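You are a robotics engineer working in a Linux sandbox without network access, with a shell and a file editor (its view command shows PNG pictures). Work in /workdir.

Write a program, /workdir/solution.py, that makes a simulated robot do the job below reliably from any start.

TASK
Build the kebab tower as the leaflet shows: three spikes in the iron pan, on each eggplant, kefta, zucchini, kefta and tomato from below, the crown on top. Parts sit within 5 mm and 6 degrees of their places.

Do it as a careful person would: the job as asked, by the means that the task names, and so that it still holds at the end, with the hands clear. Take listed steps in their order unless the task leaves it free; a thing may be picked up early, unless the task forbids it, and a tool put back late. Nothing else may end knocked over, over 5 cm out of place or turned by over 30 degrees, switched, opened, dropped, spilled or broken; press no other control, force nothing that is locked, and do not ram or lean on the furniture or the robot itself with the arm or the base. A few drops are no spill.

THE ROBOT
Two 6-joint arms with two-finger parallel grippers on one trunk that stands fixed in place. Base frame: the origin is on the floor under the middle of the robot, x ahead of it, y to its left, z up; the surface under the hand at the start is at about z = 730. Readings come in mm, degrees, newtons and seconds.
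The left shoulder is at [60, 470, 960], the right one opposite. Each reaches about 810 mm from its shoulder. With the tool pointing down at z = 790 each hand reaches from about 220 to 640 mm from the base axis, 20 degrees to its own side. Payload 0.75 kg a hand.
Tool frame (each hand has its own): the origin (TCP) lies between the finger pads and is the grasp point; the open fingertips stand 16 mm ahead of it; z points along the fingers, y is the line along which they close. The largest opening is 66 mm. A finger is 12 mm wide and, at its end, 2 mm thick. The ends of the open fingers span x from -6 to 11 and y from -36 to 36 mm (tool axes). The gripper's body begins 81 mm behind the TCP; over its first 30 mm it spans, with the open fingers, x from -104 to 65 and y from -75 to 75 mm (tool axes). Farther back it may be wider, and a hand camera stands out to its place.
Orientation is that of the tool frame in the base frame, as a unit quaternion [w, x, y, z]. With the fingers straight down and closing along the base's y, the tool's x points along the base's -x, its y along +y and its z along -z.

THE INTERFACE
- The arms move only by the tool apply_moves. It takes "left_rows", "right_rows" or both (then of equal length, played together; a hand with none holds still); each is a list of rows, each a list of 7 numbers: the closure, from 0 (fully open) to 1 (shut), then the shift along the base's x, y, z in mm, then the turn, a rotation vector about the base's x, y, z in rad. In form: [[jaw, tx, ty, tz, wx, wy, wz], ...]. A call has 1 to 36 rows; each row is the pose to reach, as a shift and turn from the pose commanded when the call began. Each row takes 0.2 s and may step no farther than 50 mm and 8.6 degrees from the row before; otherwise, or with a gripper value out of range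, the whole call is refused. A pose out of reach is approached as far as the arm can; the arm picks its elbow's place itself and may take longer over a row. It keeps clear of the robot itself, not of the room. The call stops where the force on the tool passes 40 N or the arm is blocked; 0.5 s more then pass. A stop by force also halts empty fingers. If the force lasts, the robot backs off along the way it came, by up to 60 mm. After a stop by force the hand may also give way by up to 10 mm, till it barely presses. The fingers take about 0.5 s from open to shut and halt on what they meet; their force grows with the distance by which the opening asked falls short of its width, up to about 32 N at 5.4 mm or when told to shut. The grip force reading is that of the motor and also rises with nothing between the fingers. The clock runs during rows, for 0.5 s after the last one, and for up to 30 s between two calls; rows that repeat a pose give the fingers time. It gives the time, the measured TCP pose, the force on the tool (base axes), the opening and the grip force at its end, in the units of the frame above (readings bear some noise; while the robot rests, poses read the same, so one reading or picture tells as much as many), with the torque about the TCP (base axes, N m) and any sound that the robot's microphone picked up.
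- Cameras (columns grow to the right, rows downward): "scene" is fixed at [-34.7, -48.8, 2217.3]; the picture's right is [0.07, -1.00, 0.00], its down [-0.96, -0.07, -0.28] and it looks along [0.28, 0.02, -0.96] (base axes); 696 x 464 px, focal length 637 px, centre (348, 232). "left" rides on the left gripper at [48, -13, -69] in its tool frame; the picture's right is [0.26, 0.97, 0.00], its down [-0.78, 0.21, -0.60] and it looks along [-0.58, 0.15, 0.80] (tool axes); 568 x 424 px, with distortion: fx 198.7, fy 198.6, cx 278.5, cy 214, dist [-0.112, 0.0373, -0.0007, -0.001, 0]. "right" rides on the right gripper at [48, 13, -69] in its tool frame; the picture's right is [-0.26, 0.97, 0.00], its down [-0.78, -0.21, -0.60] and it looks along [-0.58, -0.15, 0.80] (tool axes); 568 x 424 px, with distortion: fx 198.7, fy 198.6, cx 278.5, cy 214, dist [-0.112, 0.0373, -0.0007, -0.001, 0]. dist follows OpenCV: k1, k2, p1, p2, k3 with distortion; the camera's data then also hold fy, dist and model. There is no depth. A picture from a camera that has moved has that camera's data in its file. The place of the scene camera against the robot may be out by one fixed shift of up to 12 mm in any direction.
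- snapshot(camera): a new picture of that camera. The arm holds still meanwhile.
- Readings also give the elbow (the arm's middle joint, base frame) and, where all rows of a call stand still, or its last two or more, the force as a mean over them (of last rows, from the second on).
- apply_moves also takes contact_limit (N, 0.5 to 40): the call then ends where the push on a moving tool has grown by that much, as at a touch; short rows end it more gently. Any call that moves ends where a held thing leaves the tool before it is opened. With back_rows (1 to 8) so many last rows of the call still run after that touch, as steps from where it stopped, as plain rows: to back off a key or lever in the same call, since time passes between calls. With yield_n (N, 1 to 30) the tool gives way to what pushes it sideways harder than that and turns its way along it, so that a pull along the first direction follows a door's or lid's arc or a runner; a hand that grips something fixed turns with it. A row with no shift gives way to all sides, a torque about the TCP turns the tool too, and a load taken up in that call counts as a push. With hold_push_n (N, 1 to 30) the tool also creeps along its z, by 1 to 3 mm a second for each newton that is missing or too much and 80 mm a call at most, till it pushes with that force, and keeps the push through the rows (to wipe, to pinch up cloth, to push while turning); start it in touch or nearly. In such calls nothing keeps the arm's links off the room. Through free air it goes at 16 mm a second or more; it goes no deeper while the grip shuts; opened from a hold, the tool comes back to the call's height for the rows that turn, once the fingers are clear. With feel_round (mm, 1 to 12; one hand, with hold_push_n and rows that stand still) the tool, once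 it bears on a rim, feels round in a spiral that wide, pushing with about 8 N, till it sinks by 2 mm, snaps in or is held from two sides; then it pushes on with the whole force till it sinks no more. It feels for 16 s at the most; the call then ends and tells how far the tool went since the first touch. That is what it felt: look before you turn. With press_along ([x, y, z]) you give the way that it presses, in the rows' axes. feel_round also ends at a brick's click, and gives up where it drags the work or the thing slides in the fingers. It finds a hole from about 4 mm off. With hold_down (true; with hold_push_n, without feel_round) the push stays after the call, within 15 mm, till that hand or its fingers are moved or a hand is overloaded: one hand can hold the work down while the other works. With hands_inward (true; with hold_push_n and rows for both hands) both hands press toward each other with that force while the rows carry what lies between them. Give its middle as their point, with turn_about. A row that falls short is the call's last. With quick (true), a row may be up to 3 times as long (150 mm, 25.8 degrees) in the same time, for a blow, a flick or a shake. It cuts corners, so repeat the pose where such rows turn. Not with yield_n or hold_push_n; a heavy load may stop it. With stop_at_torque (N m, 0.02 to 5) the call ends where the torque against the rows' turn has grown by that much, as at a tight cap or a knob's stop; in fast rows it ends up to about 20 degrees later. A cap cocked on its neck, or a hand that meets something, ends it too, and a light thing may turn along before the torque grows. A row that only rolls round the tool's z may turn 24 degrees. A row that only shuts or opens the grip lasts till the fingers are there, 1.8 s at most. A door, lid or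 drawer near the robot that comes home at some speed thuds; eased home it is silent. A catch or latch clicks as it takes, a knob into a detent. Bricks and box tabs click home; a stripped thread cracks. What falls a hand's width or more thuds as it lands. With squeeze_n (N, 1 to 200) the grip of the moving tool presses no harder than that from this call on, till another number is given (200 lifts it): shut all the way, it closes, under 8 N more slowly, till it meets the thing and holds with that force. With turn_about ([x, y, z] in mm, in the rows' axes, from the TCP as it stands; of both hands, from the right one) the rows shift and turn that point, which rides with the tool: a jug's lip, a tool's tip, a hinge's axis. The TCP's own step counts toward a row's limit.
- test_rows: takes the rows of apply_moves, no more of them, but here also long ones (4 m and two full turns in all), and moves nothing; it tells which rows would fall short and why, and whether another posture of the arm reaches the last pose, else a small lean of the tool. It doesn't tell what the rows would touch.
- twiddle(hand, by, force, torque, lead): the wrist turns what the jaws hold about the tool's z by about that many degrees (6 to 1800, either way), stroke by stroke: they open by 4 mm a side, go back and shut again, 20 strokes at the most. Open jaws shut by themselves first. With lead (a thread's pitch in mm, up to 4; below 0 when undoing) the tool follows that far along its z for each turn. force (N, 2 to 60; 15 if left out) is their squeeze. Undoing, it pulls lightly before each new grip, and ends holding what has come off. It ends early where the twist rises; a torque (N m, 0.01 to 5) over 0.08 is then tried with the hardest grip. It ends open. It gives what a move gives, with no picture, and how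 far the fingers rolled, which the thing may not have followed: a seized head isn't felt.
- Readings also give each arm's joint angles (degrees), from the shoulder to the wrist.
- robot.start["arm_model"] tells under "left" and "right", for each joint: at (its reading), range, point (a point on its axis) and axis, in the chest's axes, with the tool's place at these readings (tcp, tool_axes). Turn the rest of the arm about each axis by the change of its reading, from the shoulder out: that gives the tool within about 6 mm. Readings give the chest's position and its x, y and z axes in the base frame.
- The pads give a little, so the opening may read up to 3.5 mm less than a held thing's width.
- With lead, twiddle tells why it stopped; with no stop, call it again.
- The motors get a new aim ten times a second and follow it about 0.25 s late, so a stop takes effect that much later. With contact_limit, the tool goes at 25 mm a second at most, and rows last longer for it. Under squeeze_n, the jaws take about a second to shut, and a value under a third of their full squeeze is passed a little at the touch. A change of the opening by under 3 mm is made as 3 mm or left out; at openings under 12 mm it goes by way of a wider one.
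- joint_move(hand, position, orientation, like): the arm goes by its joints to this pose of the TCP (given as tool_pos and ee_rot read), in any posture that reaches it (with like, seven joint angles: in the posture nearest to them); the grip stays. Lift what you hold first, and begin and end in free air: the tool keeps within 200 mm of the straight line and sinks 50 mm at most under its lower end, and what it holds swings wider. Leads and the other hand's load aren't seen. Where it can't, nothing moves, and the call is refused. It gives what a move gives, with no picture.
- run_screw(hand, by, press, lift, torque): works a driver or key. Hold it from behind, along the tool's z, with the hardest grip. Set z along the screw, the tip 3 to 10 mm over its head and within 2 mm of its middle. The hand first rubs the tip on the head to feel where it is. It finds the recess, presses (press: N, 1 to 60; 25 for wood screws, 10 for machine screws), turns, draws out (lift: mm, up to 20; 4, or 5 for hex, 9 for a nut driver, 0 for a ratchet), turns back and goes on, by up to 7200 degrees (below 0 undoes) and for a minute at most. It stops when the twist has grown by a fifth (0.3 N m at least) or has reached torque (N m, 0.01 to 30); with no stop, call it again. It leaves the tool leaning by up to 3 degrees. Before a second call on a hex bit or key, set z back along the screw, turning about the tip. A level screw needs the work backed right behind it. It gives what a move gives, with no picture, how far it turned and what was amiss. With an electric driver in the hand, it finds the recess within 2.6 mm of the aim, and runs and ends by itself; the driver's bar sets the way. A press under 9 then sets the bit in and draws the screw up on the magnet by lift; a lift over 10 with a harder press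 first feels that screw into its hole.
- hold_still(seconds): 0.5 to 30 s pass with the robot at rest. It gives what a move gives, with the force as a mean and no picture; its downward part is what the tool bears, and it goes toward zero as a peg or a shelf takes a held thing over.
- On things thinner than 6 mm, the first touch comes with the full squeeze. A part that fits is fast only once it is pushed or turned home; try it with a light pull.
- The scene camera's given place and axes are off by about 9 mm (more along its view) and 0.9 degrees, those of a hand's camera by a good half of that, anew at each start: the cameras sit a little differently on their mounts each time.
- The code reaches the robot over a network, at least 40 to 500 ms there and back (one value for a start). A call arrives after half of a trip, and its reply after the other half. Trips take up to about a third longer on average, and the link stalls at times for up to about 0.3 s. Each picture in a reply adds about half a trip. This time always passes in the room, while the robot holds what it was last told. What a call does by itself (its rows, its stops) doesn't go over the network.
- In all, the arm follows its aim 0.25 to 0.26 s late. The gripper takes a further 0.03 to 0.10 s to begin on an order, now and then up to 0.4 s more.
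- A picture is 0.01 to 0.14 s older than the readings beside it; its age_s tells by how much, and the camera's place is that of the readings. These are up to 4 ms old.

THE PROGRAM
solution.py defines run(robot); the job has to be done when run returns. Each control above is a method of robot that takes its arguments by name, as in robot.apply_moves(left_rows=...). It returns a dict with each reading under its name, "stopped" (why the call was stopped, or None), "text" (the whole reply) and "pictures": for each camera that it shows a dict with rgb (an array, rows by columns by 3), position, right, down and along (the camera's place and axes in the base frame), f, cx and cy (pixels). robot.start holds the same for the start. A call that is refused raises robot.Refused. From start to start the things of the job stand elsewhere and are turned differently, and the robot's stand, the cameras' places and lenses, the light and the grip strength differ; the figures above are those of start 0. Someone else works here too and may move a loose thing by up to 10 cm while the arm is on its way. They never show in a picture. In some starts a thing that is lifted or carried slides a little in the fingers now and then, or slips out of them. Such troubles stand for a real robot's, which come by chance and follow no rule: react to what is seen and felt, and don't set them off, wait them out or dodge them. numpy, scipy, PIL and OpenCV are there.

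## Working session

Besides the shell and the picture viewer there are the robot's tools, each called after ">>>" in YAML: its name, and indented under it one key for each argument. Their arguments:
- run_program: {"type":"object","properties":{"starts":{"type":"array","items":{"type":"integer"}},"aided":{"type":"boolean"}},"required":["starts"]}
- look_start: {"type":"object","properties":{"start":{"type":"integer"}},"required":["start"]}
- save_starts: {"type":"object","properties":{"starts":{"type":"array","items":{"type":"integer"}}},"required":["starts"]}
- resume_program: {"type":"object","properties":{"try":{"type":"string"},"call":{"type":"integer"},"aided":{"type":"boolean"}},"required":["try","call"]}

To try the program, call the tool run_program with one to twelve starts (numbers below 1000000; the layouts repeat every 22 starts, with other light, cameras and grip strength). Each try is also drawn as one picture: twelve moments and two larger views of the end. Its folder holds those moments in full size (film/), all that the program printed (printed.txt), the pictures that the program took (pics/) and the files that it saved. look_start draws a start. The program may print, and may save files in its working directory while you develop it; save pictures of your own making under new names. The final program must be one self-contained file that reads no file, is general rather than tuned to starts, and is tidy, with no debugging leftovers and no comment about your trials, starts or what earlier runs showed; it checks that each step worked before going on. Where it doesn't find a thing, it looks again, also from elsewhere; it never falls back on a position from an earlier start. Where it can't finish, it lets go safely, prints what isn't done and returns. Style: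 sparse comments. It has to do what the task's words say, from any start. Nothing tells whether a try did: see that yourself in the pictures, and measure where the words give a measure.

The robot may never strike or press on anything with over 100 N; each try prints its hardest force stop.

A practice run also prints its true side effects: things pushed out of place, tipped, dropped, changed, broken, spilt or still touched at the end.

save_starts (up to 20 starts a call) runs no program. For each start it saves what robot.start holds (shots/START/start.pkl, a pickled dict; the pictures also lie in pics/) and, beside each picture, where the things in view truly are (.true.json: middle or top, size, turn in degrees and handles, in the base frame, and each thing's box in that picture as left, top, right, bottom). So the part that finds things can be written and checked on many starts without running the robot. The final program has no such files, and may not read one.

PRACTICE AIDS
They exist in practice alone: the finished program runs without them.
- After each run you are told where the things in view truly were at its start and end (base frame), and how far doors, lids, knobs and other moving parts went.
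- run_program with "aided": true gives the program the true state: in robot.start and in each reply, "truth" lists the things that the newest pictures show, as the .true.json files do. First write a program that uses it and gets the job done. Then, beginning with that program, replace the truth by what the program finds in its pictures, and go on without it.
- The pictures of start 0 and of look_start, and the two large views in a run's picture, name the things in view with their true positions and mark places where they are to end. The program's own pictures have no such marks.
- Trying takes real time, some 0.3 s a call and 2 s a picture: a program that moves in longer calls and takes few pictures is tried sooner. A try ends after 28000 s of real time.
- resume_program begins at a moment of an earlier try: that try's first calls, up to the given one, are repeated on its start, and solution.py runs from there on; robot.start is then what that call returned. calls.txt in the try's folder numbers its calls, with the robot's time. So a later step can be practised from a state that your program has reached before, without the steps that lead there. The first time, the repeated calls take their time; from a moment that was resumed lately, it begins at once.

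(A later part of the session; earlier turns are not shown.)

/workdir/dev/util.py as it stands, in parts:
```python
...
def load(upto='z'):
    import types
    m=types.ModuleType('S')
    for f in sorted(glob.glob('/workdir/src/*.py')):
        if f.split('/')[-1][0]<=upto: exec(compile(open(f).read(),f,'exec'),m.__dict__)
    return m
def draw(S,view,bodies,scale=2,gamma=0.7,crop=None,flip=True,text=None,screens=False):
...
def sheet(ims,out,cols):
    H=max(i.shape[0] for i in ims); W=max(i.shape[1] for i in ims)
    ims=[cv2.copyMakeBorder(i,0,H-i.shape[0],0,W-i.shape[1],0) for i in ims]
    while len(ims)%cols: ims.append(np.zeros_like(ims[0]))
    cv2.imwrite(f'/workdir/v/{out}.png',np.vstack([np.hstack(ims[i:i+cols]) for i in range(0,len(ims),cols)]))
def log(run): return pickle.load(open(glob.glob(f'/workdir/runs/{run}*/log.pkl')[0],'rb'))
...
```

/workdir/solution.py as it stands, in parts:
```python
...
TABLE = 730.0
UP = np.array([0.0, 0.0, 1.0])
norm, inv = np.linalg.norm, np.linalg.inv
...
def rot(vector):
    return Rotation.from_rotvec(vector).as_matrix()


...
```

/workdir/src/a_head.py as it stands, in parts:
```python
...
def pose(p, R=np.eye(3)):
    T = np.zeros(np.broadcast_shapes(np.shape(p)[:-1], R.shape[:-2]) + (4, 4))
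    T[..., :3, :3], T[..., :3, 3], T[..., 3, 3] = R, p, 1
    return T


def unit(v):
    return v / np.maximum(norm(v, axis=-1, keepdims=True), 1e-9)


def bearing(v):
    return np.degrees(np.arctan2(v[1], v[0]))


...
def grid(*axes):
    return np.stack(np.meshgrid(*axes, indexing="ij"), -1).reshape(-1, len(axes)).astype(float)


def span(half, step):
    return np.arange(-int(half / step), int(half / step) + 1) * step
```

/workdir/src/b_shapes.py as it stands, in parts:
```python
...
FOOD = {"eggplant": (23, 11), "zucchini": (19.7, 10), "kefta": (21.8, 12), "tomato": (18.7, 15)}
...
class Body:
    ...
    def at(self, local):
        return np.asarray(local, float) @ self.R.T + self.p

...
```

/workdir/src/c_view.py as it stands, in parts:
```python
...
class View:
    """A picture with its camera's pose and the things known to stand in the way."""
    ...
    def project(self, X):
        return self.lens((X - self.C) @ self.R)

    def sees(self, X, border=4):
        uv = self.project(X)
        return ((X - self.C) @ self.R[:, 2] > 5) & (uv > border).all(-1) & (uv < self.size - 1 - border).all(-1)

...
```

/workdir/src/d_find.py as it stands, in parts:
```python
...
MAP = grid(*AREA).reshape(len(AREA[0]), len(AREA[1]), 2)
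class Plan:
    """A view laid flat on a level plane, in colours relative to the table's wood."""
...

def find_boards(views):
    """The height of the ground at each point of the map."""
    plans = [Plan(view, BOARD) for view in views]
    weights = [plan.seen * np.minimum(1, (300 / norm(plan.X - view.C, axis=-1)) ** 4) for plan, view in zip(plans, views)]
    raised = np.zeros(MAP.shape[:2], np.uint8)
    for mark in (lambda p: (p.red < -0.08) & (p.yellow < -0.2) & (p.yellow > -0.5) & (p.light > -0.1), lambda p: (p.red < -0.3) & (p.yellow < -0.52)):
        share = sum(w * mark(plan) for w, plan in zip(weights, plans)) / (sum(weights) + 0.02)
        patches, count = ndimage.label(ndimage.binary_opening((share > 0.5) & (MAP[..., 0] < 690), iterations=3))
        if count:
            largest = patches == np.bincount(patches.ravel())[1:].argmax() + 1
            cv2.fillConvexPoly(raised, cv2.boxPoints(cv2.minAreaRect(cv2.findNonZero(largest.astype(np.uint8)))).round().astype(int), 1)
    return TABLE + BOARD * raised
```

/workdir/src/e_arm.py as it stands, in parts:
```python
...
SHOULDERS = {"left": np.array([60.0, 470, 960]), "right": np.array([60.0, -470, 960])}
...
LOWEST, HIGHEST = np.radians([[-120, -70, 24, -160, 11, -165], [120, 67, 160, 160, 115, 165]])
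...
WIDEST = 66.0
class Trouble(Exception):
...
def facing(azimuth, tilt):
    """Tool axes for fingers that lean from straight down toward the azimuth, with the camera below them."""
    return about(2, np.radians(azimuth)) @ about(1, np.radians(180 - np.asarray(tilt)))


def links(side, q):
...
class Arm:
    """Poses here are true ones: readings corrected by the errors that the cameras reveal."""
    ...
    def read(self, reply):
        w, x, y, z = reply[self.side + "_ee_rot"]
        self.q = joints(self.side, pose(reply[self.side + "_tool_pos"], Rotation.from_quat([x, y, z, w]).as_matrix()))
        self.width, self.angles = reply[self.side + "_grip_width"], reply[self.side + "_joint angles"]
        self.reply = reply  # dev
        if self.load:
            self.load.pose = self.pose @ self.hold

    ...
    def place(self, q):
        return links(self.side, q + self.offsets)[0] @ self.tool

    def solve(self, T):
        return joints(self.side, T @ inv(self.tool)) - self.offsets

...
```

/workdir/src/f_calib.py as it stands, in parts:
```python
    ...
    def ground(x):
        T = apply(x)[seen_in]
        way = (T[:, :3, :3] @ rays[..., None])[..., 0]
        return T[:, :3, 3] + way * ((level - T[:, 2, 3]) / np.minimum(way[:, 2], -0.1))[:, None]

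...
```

View /workdir/v/a.png

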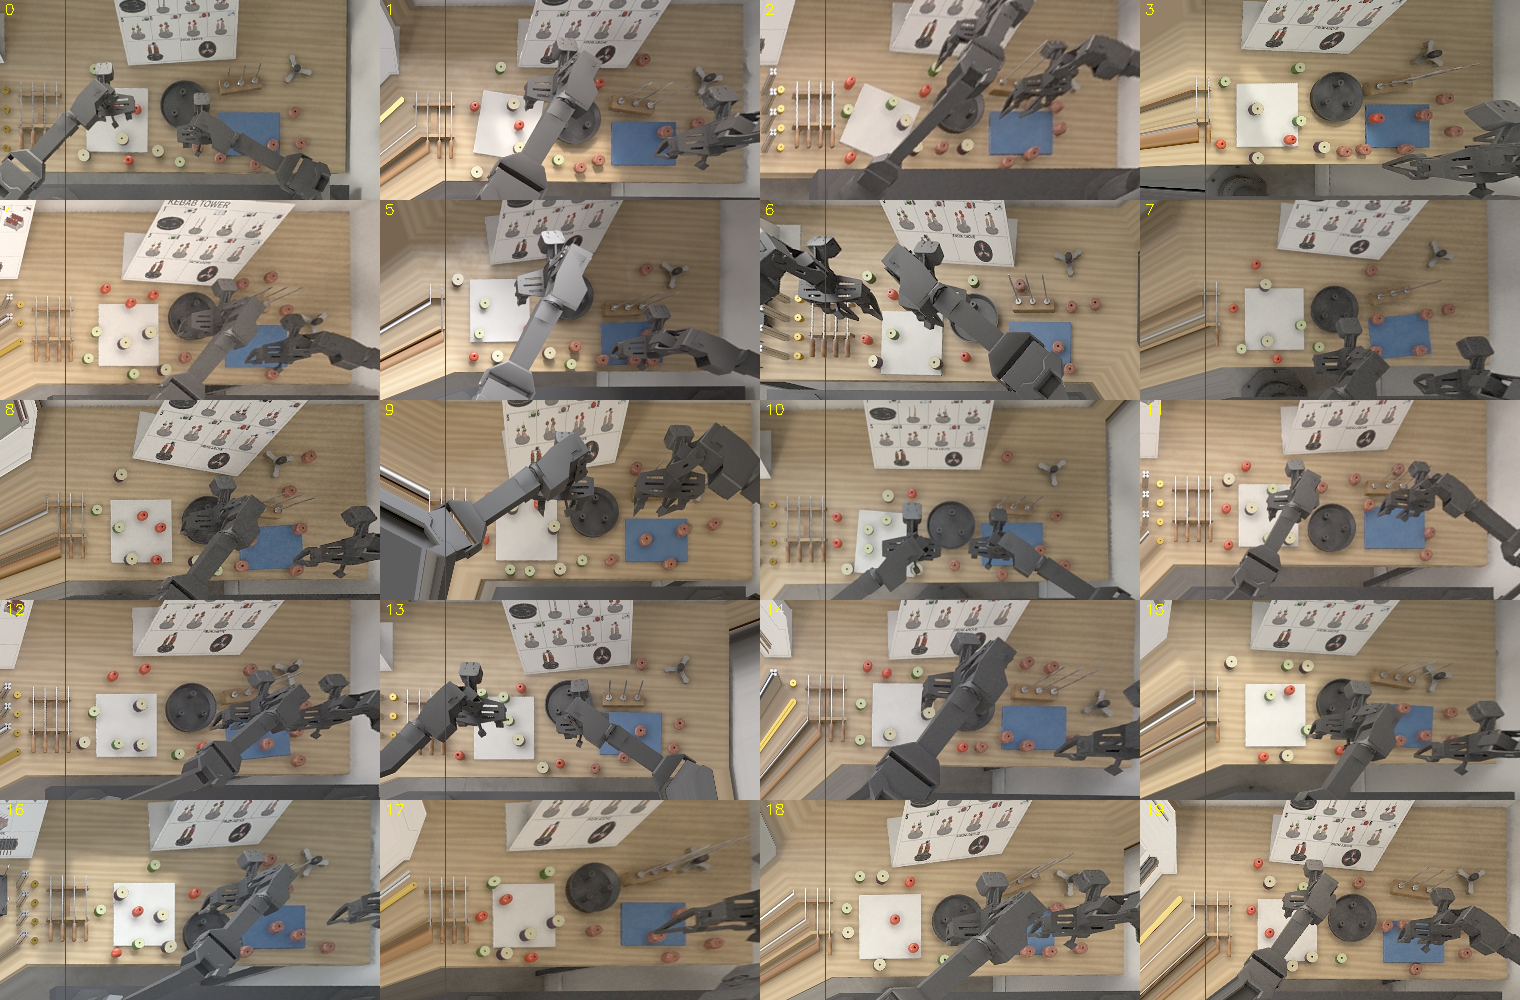

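```bash
cd /workdir && python3 - <<'E'
p='src/d_find.py'; s=open(p).read()
a=s.index('def find_boards')
s=s[:a]+'''def find_fixtures(views, pan):
    """Maps of the ground's height and of the distance to the leaflet and the wall."""
    plans = [Plan(view, BOARD) for view in views]
    weights = [plan.seen * np.minimum(1, (300 / norm(plan.X - view.C, axis=-1)) ** 4) for plan, view in zip(plans, views)]

    def patch(mark, where, least):
        share = sum(w * mark(plan) for w, plan in zip(weights, plans)) / (sum(weights) + 0.02)
        patches, count = ndimage.label(ndimage.binary_opening((share > least) & where, iterations=3))
        largest = (patches == np.bincount(patches.ravel(), minlength=2)[1:].argmax() + 1).astype(np.uint8)
        return cv2.findNonZero(largest) if count else np.zeros((1, 1, 2), np.int32)

    tall, raised = (MAP[..., 1] < -650).astype(np.uint8), np.zeros(MAP.shape[:2], np.uint8)
    behind = (MAP[..., 0] > pan.p[0] + 100) & (np.abs(MAP[..., 1] - pan.p[1]) < 330)
    cv2.fillConvexPoly(tall, cv2.convexHull(patch(lambda p: p.yellow < -0.17, behind, 0.8)), 1)
    for mark in (lambda p: (p.red < -0.08) & (np.abs(p.yellow + 0.35) < 0.15) & (p.light > -0.1), lambda p: (p.red < -0.3) & (p.yellow < -0.52)):
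        corners = cv2.boxPoints(cv2.minAreaRect(patch(mark, (MAP[..., 0] < 660) & (tall == 0), 0.5)))
        cv2.fillConvexPoly(raised, corners.round().astype(int), 1)
    return TABLE + BOARD * raised, 2 * ndimage.distance_transform_edt(tall == 0)


def on_map(values, X):
    cell = np.clip(((X[..., :2] - MAP[0, 0]) / 2).round().astype(int), 0, np.array(MAP.shape[:2]) - 1)
    return values[cell[..., 0], cell[..., 1]]
'''
open(p,'w').write(s)
E
cat > src/g_plan.py <<'E'
# ---------------------------------------------------------------- planning

FINGER_BALLS = np.array([(2.5, 1, 14.5, 2), (8.5, 1, 14.5, 2), (1, 3.5, 5, 4), (8, 4, 5, 4), (-2, 7, -8, 6), (9, 7, -8, 6),
                         (-6, 11, -22, 8), (10, 11, -22, 8), (-12, 16, -42, 12), (13, 16, -42, 12), (-10, 17, -64, 13), (10, 17, -64, 13)])
PALM_BALLS = np.vstack([grid([-8, 8], span(60, 20), [-88], [17]),
                        [(45, 0, -98, 22), (-40, 0, -122, 32), (-76, 0, -122, 30), (0, 0, -130, 42), (0, 0, -170, 40), (0, 0, -200, 42)]])
PAD = np.array([3.0, 0, 8])
AZIMUTHS, TILTS = np.arange(0, 360, 6), np.arange(20, 51, 5)
TURNS = facing(AZIMUTHS[:, None], TILTS)
GRIP_HEIGHT = {"spike": 115.0, "crown": 28.0}
GRIP_WIDTH = {"spike": 5.3, "crown": 27.0, **{kind: 2 * radius for kind, (radius, _) in FOOD.items()}}
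HOVER = {"spike": 75.0}
NEVER = 1e4


def raised(T, heights):
    return T + pose(np.multiply.outer(heights, UP), np.zeros((3, 3))).reshape(np.shape(heights) + (1,) * (T.ndim - 2) + (4, 4)) * [[1], [1], [1], [0]]


def balls(arm, Q, opening, load=None):
    """Centres and radii of balls that cover the hand, its load and the forearm."""
    fingers = FINGER_BALLS + [0, opening / 2, 0, 0]
    local = np.vstack([fingers, fingers * [1, -1, 1, 1], PALM_BALLS, [*arm.mount[:3, 3] - 6 * arm.mount[:3, 2], 17]])
    if load:
        points = np.vstack([solid.points[::7] for solid in load.solids if solid.facing is None])
        local = np.vstack([local, np.c_[points @ arm.hold[:3, :3].T + arm.hold[:3, 3], np.full(len(points), 3)]])
    T, (_, wrist, elbow) = arm.place(Q), links(arm.side, Q + arm.offsets)
    forearm = wrist[..., None, :] + np.linspace(0.2, 1, 5)[:, None] * (elbow - wrist)[..., None, :]
    X = np.concatenate([local[:, :3] @ np.swapaxes(T[..., :3, :3], -1, -2) + T[..., None, :3, 3], forearm], -2)
    return X, np.r_[local[:, 3], np.full(5, 40)]


def strain(Q):
    room = np.degrees(np.minimum(Q - LOWEST, HIGHEST - Q))
    cost = (np.exp(-np.abs(room) / 8) * [3, 4, 4, 3, 6, 3]).sum(-1) + 1.2 * (Q[..., 3] ** 2 + Q[..., 5] ** 2)
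    return np.where(room.min(-1) < 0, NEVER, cost)


def crowding(clearance):
    return np.where(clearance < 2, NEVER, 40 * np.exp(-np.maximum(clearance, 0) / 5))


class Scene:
    """What stands on the table, and where the hands can go."""

    def __init__(self):
        self.ground, self.wall = np.full(MAP.shape[:2], TABLE), np.full(MAP.shape[:2], 1e3)
        self.loose, self.built, self.pan = [], [], None
        self.fixed = [Body("column", shoulder) for shoulder in SHOULDERS.values()]

    @property
    def bodies(self):
        return [*self.loose, *self.built, *filter(None, [self.pan])]

    def clearance(self, arm, Q, opening, skip=(), load=None, beside=None):
        X, r = balls(arm, Q, opening, load)
        room = np.minimum(X[..., 2] - on_map(self.ground, X) + 12 * (r < 7), on_map(self.wall, X))
        room = np.minimum(room, np.maximum(490 - X[..., 1], X[..., 2] - TABLE - np.clip(X[..., 1] - 490, 40, 160)))
        for body in self.bodies + self.fixed:
            if body not in skip and body is not load:
                near = (np.abs(X[..., 0] - body.p[0]) < 190) & (np.abs(X[..., 1] - body.p[1]) < 190)
                room[near] = np.minimum(room[near], body.distance(X[near]))
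        if beside:
            for centre, radius in zip(*beside):
                room = np.minimum(room, np.sqrt(((X - centre) ** 2).sum(-1)) - radius - 8)
        return (room - r).min(-1)

    def rate(self, arm, T, opening, skip=(), beside=None, margin=0):
        """The cost of each pose of the hand."""
        Q = arm.solve(T)
        cost = strain(Q)
        able = cost < NEVER
        cost[able] += crowding(self.clearance(arm, Q[able], opening, skip, beside=beside) - margin)
        return cost

    def grasps(self, body, turns=TURNS, grounded=True):
        """Poses of the hand on a body, and how far each lies above the best grip so as to clear the ground."""
        R = body.R @ turns
        p = body.at(UP * GRIP_HEIGHT.get(body.kind, 0)) - R @ PAD
        reach = GRIP_WIDTH[body.kind] / 2
        tips = p[..., None, :] + grid([-1, 11], [-reach - 9, -reach, reach, reach + 9], [16]) @ np.swapaxes(R, -1, -2)
        rise = np.maximum(on_map(self.ground, tips) + 2.5 - tips[..., 2], 0).max(-1) * grounded
        return pose(p + rise[..., None] * UP, R), rise

    def rate_pick(self, arm, body, skip=()):
        T, rise = self.grasps(body)
        cost = self.rate(arm, raised(T, HOVER.get(body.kind, 50) * np.array([0, 0.5, 1])), GRIP_WIDTH[body.kind] + 14, [body, *skip])
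        return cost.max(0) + np.where(rise > 12, NEVER, 0.08 * rise ** 2)

    def rate_fit(self, arm, T, seat):
        """The cost of lowering a part to its seat with these poses of the hand, and the height at which to let go."""
        heights = np.linspace(seat.above, 0, 2 + int(seat.above / 18))
        cost = self.rate(arm, raised(T, heights), GRIP_WIDTH[seat.kind] + 10, seat.beneath)
        cost = np.maximum.accumulate(cost) + np.where(heights <= seat.slack, 0.15 * heights, NEVER).reshape((-1,) + (1,) * (T.ndim - 2))
        return cost.min(0), heights[cost.argmin(0)]

    def rate_job(self, arm, body, seat):
        """The least cost of taking a body to its seat, and the hand's turn on the body for it."""
        pick = self.rate_pick(arm, body)
        if pick.min() >= NEVER:
            return NEVER, None
        fit = self.rate_fit(arm, self.grasps(seat, grounded=seat.ground)[0], seat)[0]
        copies = symmetry(body.kind)
        cost = pick + np.tile(fit.reshape(copies, -1, len(TILTS)).min(0), (copies, 1))
        return cost.min(), TURNS[np.unravel_index(cost.argmin(), cost.shape)]

    def route(self, arm, goal, beside):
        """Joint positions to pass on the way to a pose."""
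        def lifted(T):
            return [q for q in arm.solve(raised(T, np.array([0, 35, 80, 130, 190, 250]))) if strain(q) < NEVER]

        def leg(a, b):
            if (a.tobytes(), b.tobytes()) not in known:
                length = norm(arm.place(a)[:3, 3] - arm.place(b)[:3, 3]) + 60 * norm(a - b)
                room = self.clearance(arm, np.linspace(a, b, 2 + int(length / 14)), arm.width, load=arm.load, beside=beside)
                known[a.tobytes(), b.tobytes()] = length / 10 + (8 * np.exp(-np.maximum(room, 0) / 7) + NEVER * (room < least)).sum()
            return known[a.tobytes(), b.tobytes()]

        end, known = arm.solve(goal), {}
        least = min(7, self.clearance(arm, np.array([arm.q, end]), arm.width, load=arm.load, beside=beside).min() - 2)
        for middle in ([], [arm.solve(raised(rest_pose(arm), 60))]):
            routes = [[arm.q, a, *middle, b, end] for a in lifted(arm.pose) or [arm.q] for b in lifted(goal) or [end]]
            costs = [sum(map(leg, route, route[1:])) for route in routes]
            if min(costs) < NEVER:
                return routes[np.argmin(costs)]

    def lookout(self, arm, point, worker, path, skip):
        """A pose from which the arm's camera sees a point from the side of the working hand."""
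        beside = [np.concatenate(part) for part in zip(*(balls(worker, q, WIDEST) for q in path))]
        R, distance = TURNS[:, ::2, None], np.array([180, 220, 270, 340])
        ray = R @ (arm.mount[:3, :3] @ unit(np.array([0, -0.18, 1])))
        eye = point - distance[:, None] * ray
        T = pose(eye - R @ arm.mount[:3, 3], R)
        cost = self.rate(arm, T, WIDEST, beside=beside, margin=12) + 0.04 * distance
        own = point - (worker.place(path[0]) @ worker.mount)[:3, 3]
        cost = cost + 30 * (unit(ray[..., :2]) @ unit(own[:2])) ** 2 + 25 * (ray[..., 2] + 0.5) ** 2
        sight = point - np.arange(30, 170, 10)[:, None] * ray[..., None, :]
        for body in self.bodies:
            if body not in skip and body is not worker.load:
                cost = cost + 6 * np.exp(-np.maximum(body.distance(sight).min(-1), 0) / 12)
        if cost.min() >= NEVER:
            raise Trouble("the other hand has no place to watch from")
        return T[np.unravel_index(cost.argmin(), cost.shape)]


class Seat(Body):
    """Where a part is to end: it is lined up so far above, and may be let go at most slack above."""

    def __init__(self, kind, p, R, above, slack=0.0, beneath=(), ground=False):
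        super().__init__(kind, p, R)
        self.above, self.slack, self.beneath, self.ground = above, slack, list(beneath), ground


def symmetry(kind):
    return 3 if kind == "crown" else len(AZIMUTHS)


def outlook(arm, x, y, z, turn, tilt):
    side = np.sign(SHOULDERS[arm.side][1])
    p = np.array([x, side * y, z], float)
    return pose(p, facing(bearing(p - SHOULDERS[arm.side]) + side * turn, tilt))


def rest_pose(arm):
    return outlook(arm, 330, 380, 980, 0, 0)
E
cat > dev/t14.py <<'E'
from util import *
S=load(); ref=pickle.load(open('dev/ref.pkl','rb')) if False else None
for run in sorted(glob.glob('/workdir/runs/00[2-9]*')):
    try: L=pickle.load(open(run+'/log.pkl','rb'))
    except Exception as e: print(run,'-'); continue
    print(run,sorted({t for t,x in L}))
E
cd dev; python3 t14.py; cat x2.py | head -30
```

```text
/workdir/runs/002_start0 -
/workdir/runs/003_start3 -
/workdir/runs/004_start0 ['', 'start']
/workdir/runs/005_start0 ['', 'friction', 'start']
/workdir/runs/006_start10 ['cal', 'hand', 'start']
/workdir/runs/006_start13 ['cal', 'hand', 'start']
/workdir/runs/007_start0 ['cal', 'finger', 'start']
/workdir/runs/007_start1 ['cal', 'finger', 'start']
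/workdir/runs/007_start2 ['cal', 'finger', 'start']
/workdir/runs/007_start4 ['cal', 'finger', 'start']
/workdir/runs/008_start1 ['A']
/workdir/runs/009_start1 ['A', 'B', 'B0', 'J2', 'J3', 'J4', 'S', 'Z']
def run(robot):
    try:
        arms=[Arm(robot,s) for s in SHOULDERS]
        def send(dq,n,rest,tag):
            k={}
            for a in arms:
                C=a.command+np.outer([*np.linspace(0,1,n+1)[1:]]+[1]*rest,np.radians(dq))
                T,o=links(a.side,C)[0],links(a.side,a.command)[0]
                k[a.side+'_rows']=np.c_[np.zeros(len(T)),T[:,:3,3]-o[:3,3],turn_of(T[:,:3,:3]@o[:3,:3].T)].tolist(); a.command=C[-1]
            r=robot.apply_moves(**k)
            for a in arms: a.read(r); trace(tag,side=a.side,cmd=np.degrees(a.command),q=np.degrees(a.q),n=n,F=r[a.side+'_force'],M=r[a.side+'_moment'],J=r[a.side+'_joint angles'])
        rng=np.random.default_rng(2)
        for a in arms:
            sg=1 if a.side=='left' else -1
            p=np.array([540,130*sg,990.]); R=facing(bearing(p-SHOULDERS[a.side])+10*sg,35)
            w=Rotation.from_matrix(R).as_quat()
            a.read(robot.joint_move(hand=a.side,position=p.tolist(),orientation=[w[3],w[0],w[1],w[2]])); a.command=joints(a.side,pose(p,R))
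        one=np.ones(6); sc=np.array([.5,1,-1,1,.7,1])
        send(0*one,1,0,'A')
        for j in (2,3,4):
            e=np.eye(6)[j]
            for i in range(10): send(.2*e,1,0,'J%d'%j)
            for i in range(10): send(-.2*e,1,0,'J%d'%j)
        for i in range(6): send(1e-3*one,1,0,'Z')
        for n in (1,3,10):
            for s in (1,-1,1,-1):
                send(s*2.5*sc,n,0,'B'); send(0*one,4,0,'B0')
        for s in (1,-1):
          for i in range(10): send(s*.4*sc,6,2,'S')
    finally: finish()
```

```bash
cd /workdir/dev && cat > t14.py <<'E'
from util import *
from kin import qm
S=load(); ref=pickle.load(open('ref.pkl','rb')); ims=[]
for s in (10,13):
    L=log(f'006_start{s}')
    class R: start=[x for t,x in L if t=='start'][0]; 
    R.start=R.start.get('start',R.start)
    arms={h:S.Arm(R,h) for h in S.SHOULDERS}
    for h,a in arms.items():
        x=ref[s,h]['x']; a.offsets=np.radians(x[:6]); a.tool=S.pose(x[6:9],S.rot(np.radians(x[9:]))); a.mount=ref[s,h]['M']
    for t,x in L:
        if t=='hand' and x['cam']!='scene':
            for a in arms.values(): a.read(x['read'])
            a=arms[x['cam']]; o=arms['left' if x['cam']=='right' else 'right']
            v=S.View(x['pic']); v.pose=a.pose@a.mount; X,r=S.balls(o,o.q,o.width)
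            im=draw(S,v,[],3,.55,flip=False)
            for c,rr in zip(X,r):
                if v.sees(c): cv2.circle(im,tuple(int(u) for u in v.project(c)*3+1),int(3*198*rr/S.norm(c-v.C)),(0,255,0),1)
            u=(v.project(o.pose[:3,3]-70*o.pose[:3,2])*3).astype(int); im=cv2.copyMakeBorder(im,900,900,900,900,0)[u[1]+600:u[1]+1200,u[0]+600:u[0]+1200]
            if im.size: ims.append(im[::-1,::-1])
print(len(ims)); sheet(ims[:9],'a',3)
E
python3 t14.py
```

```text
26
```

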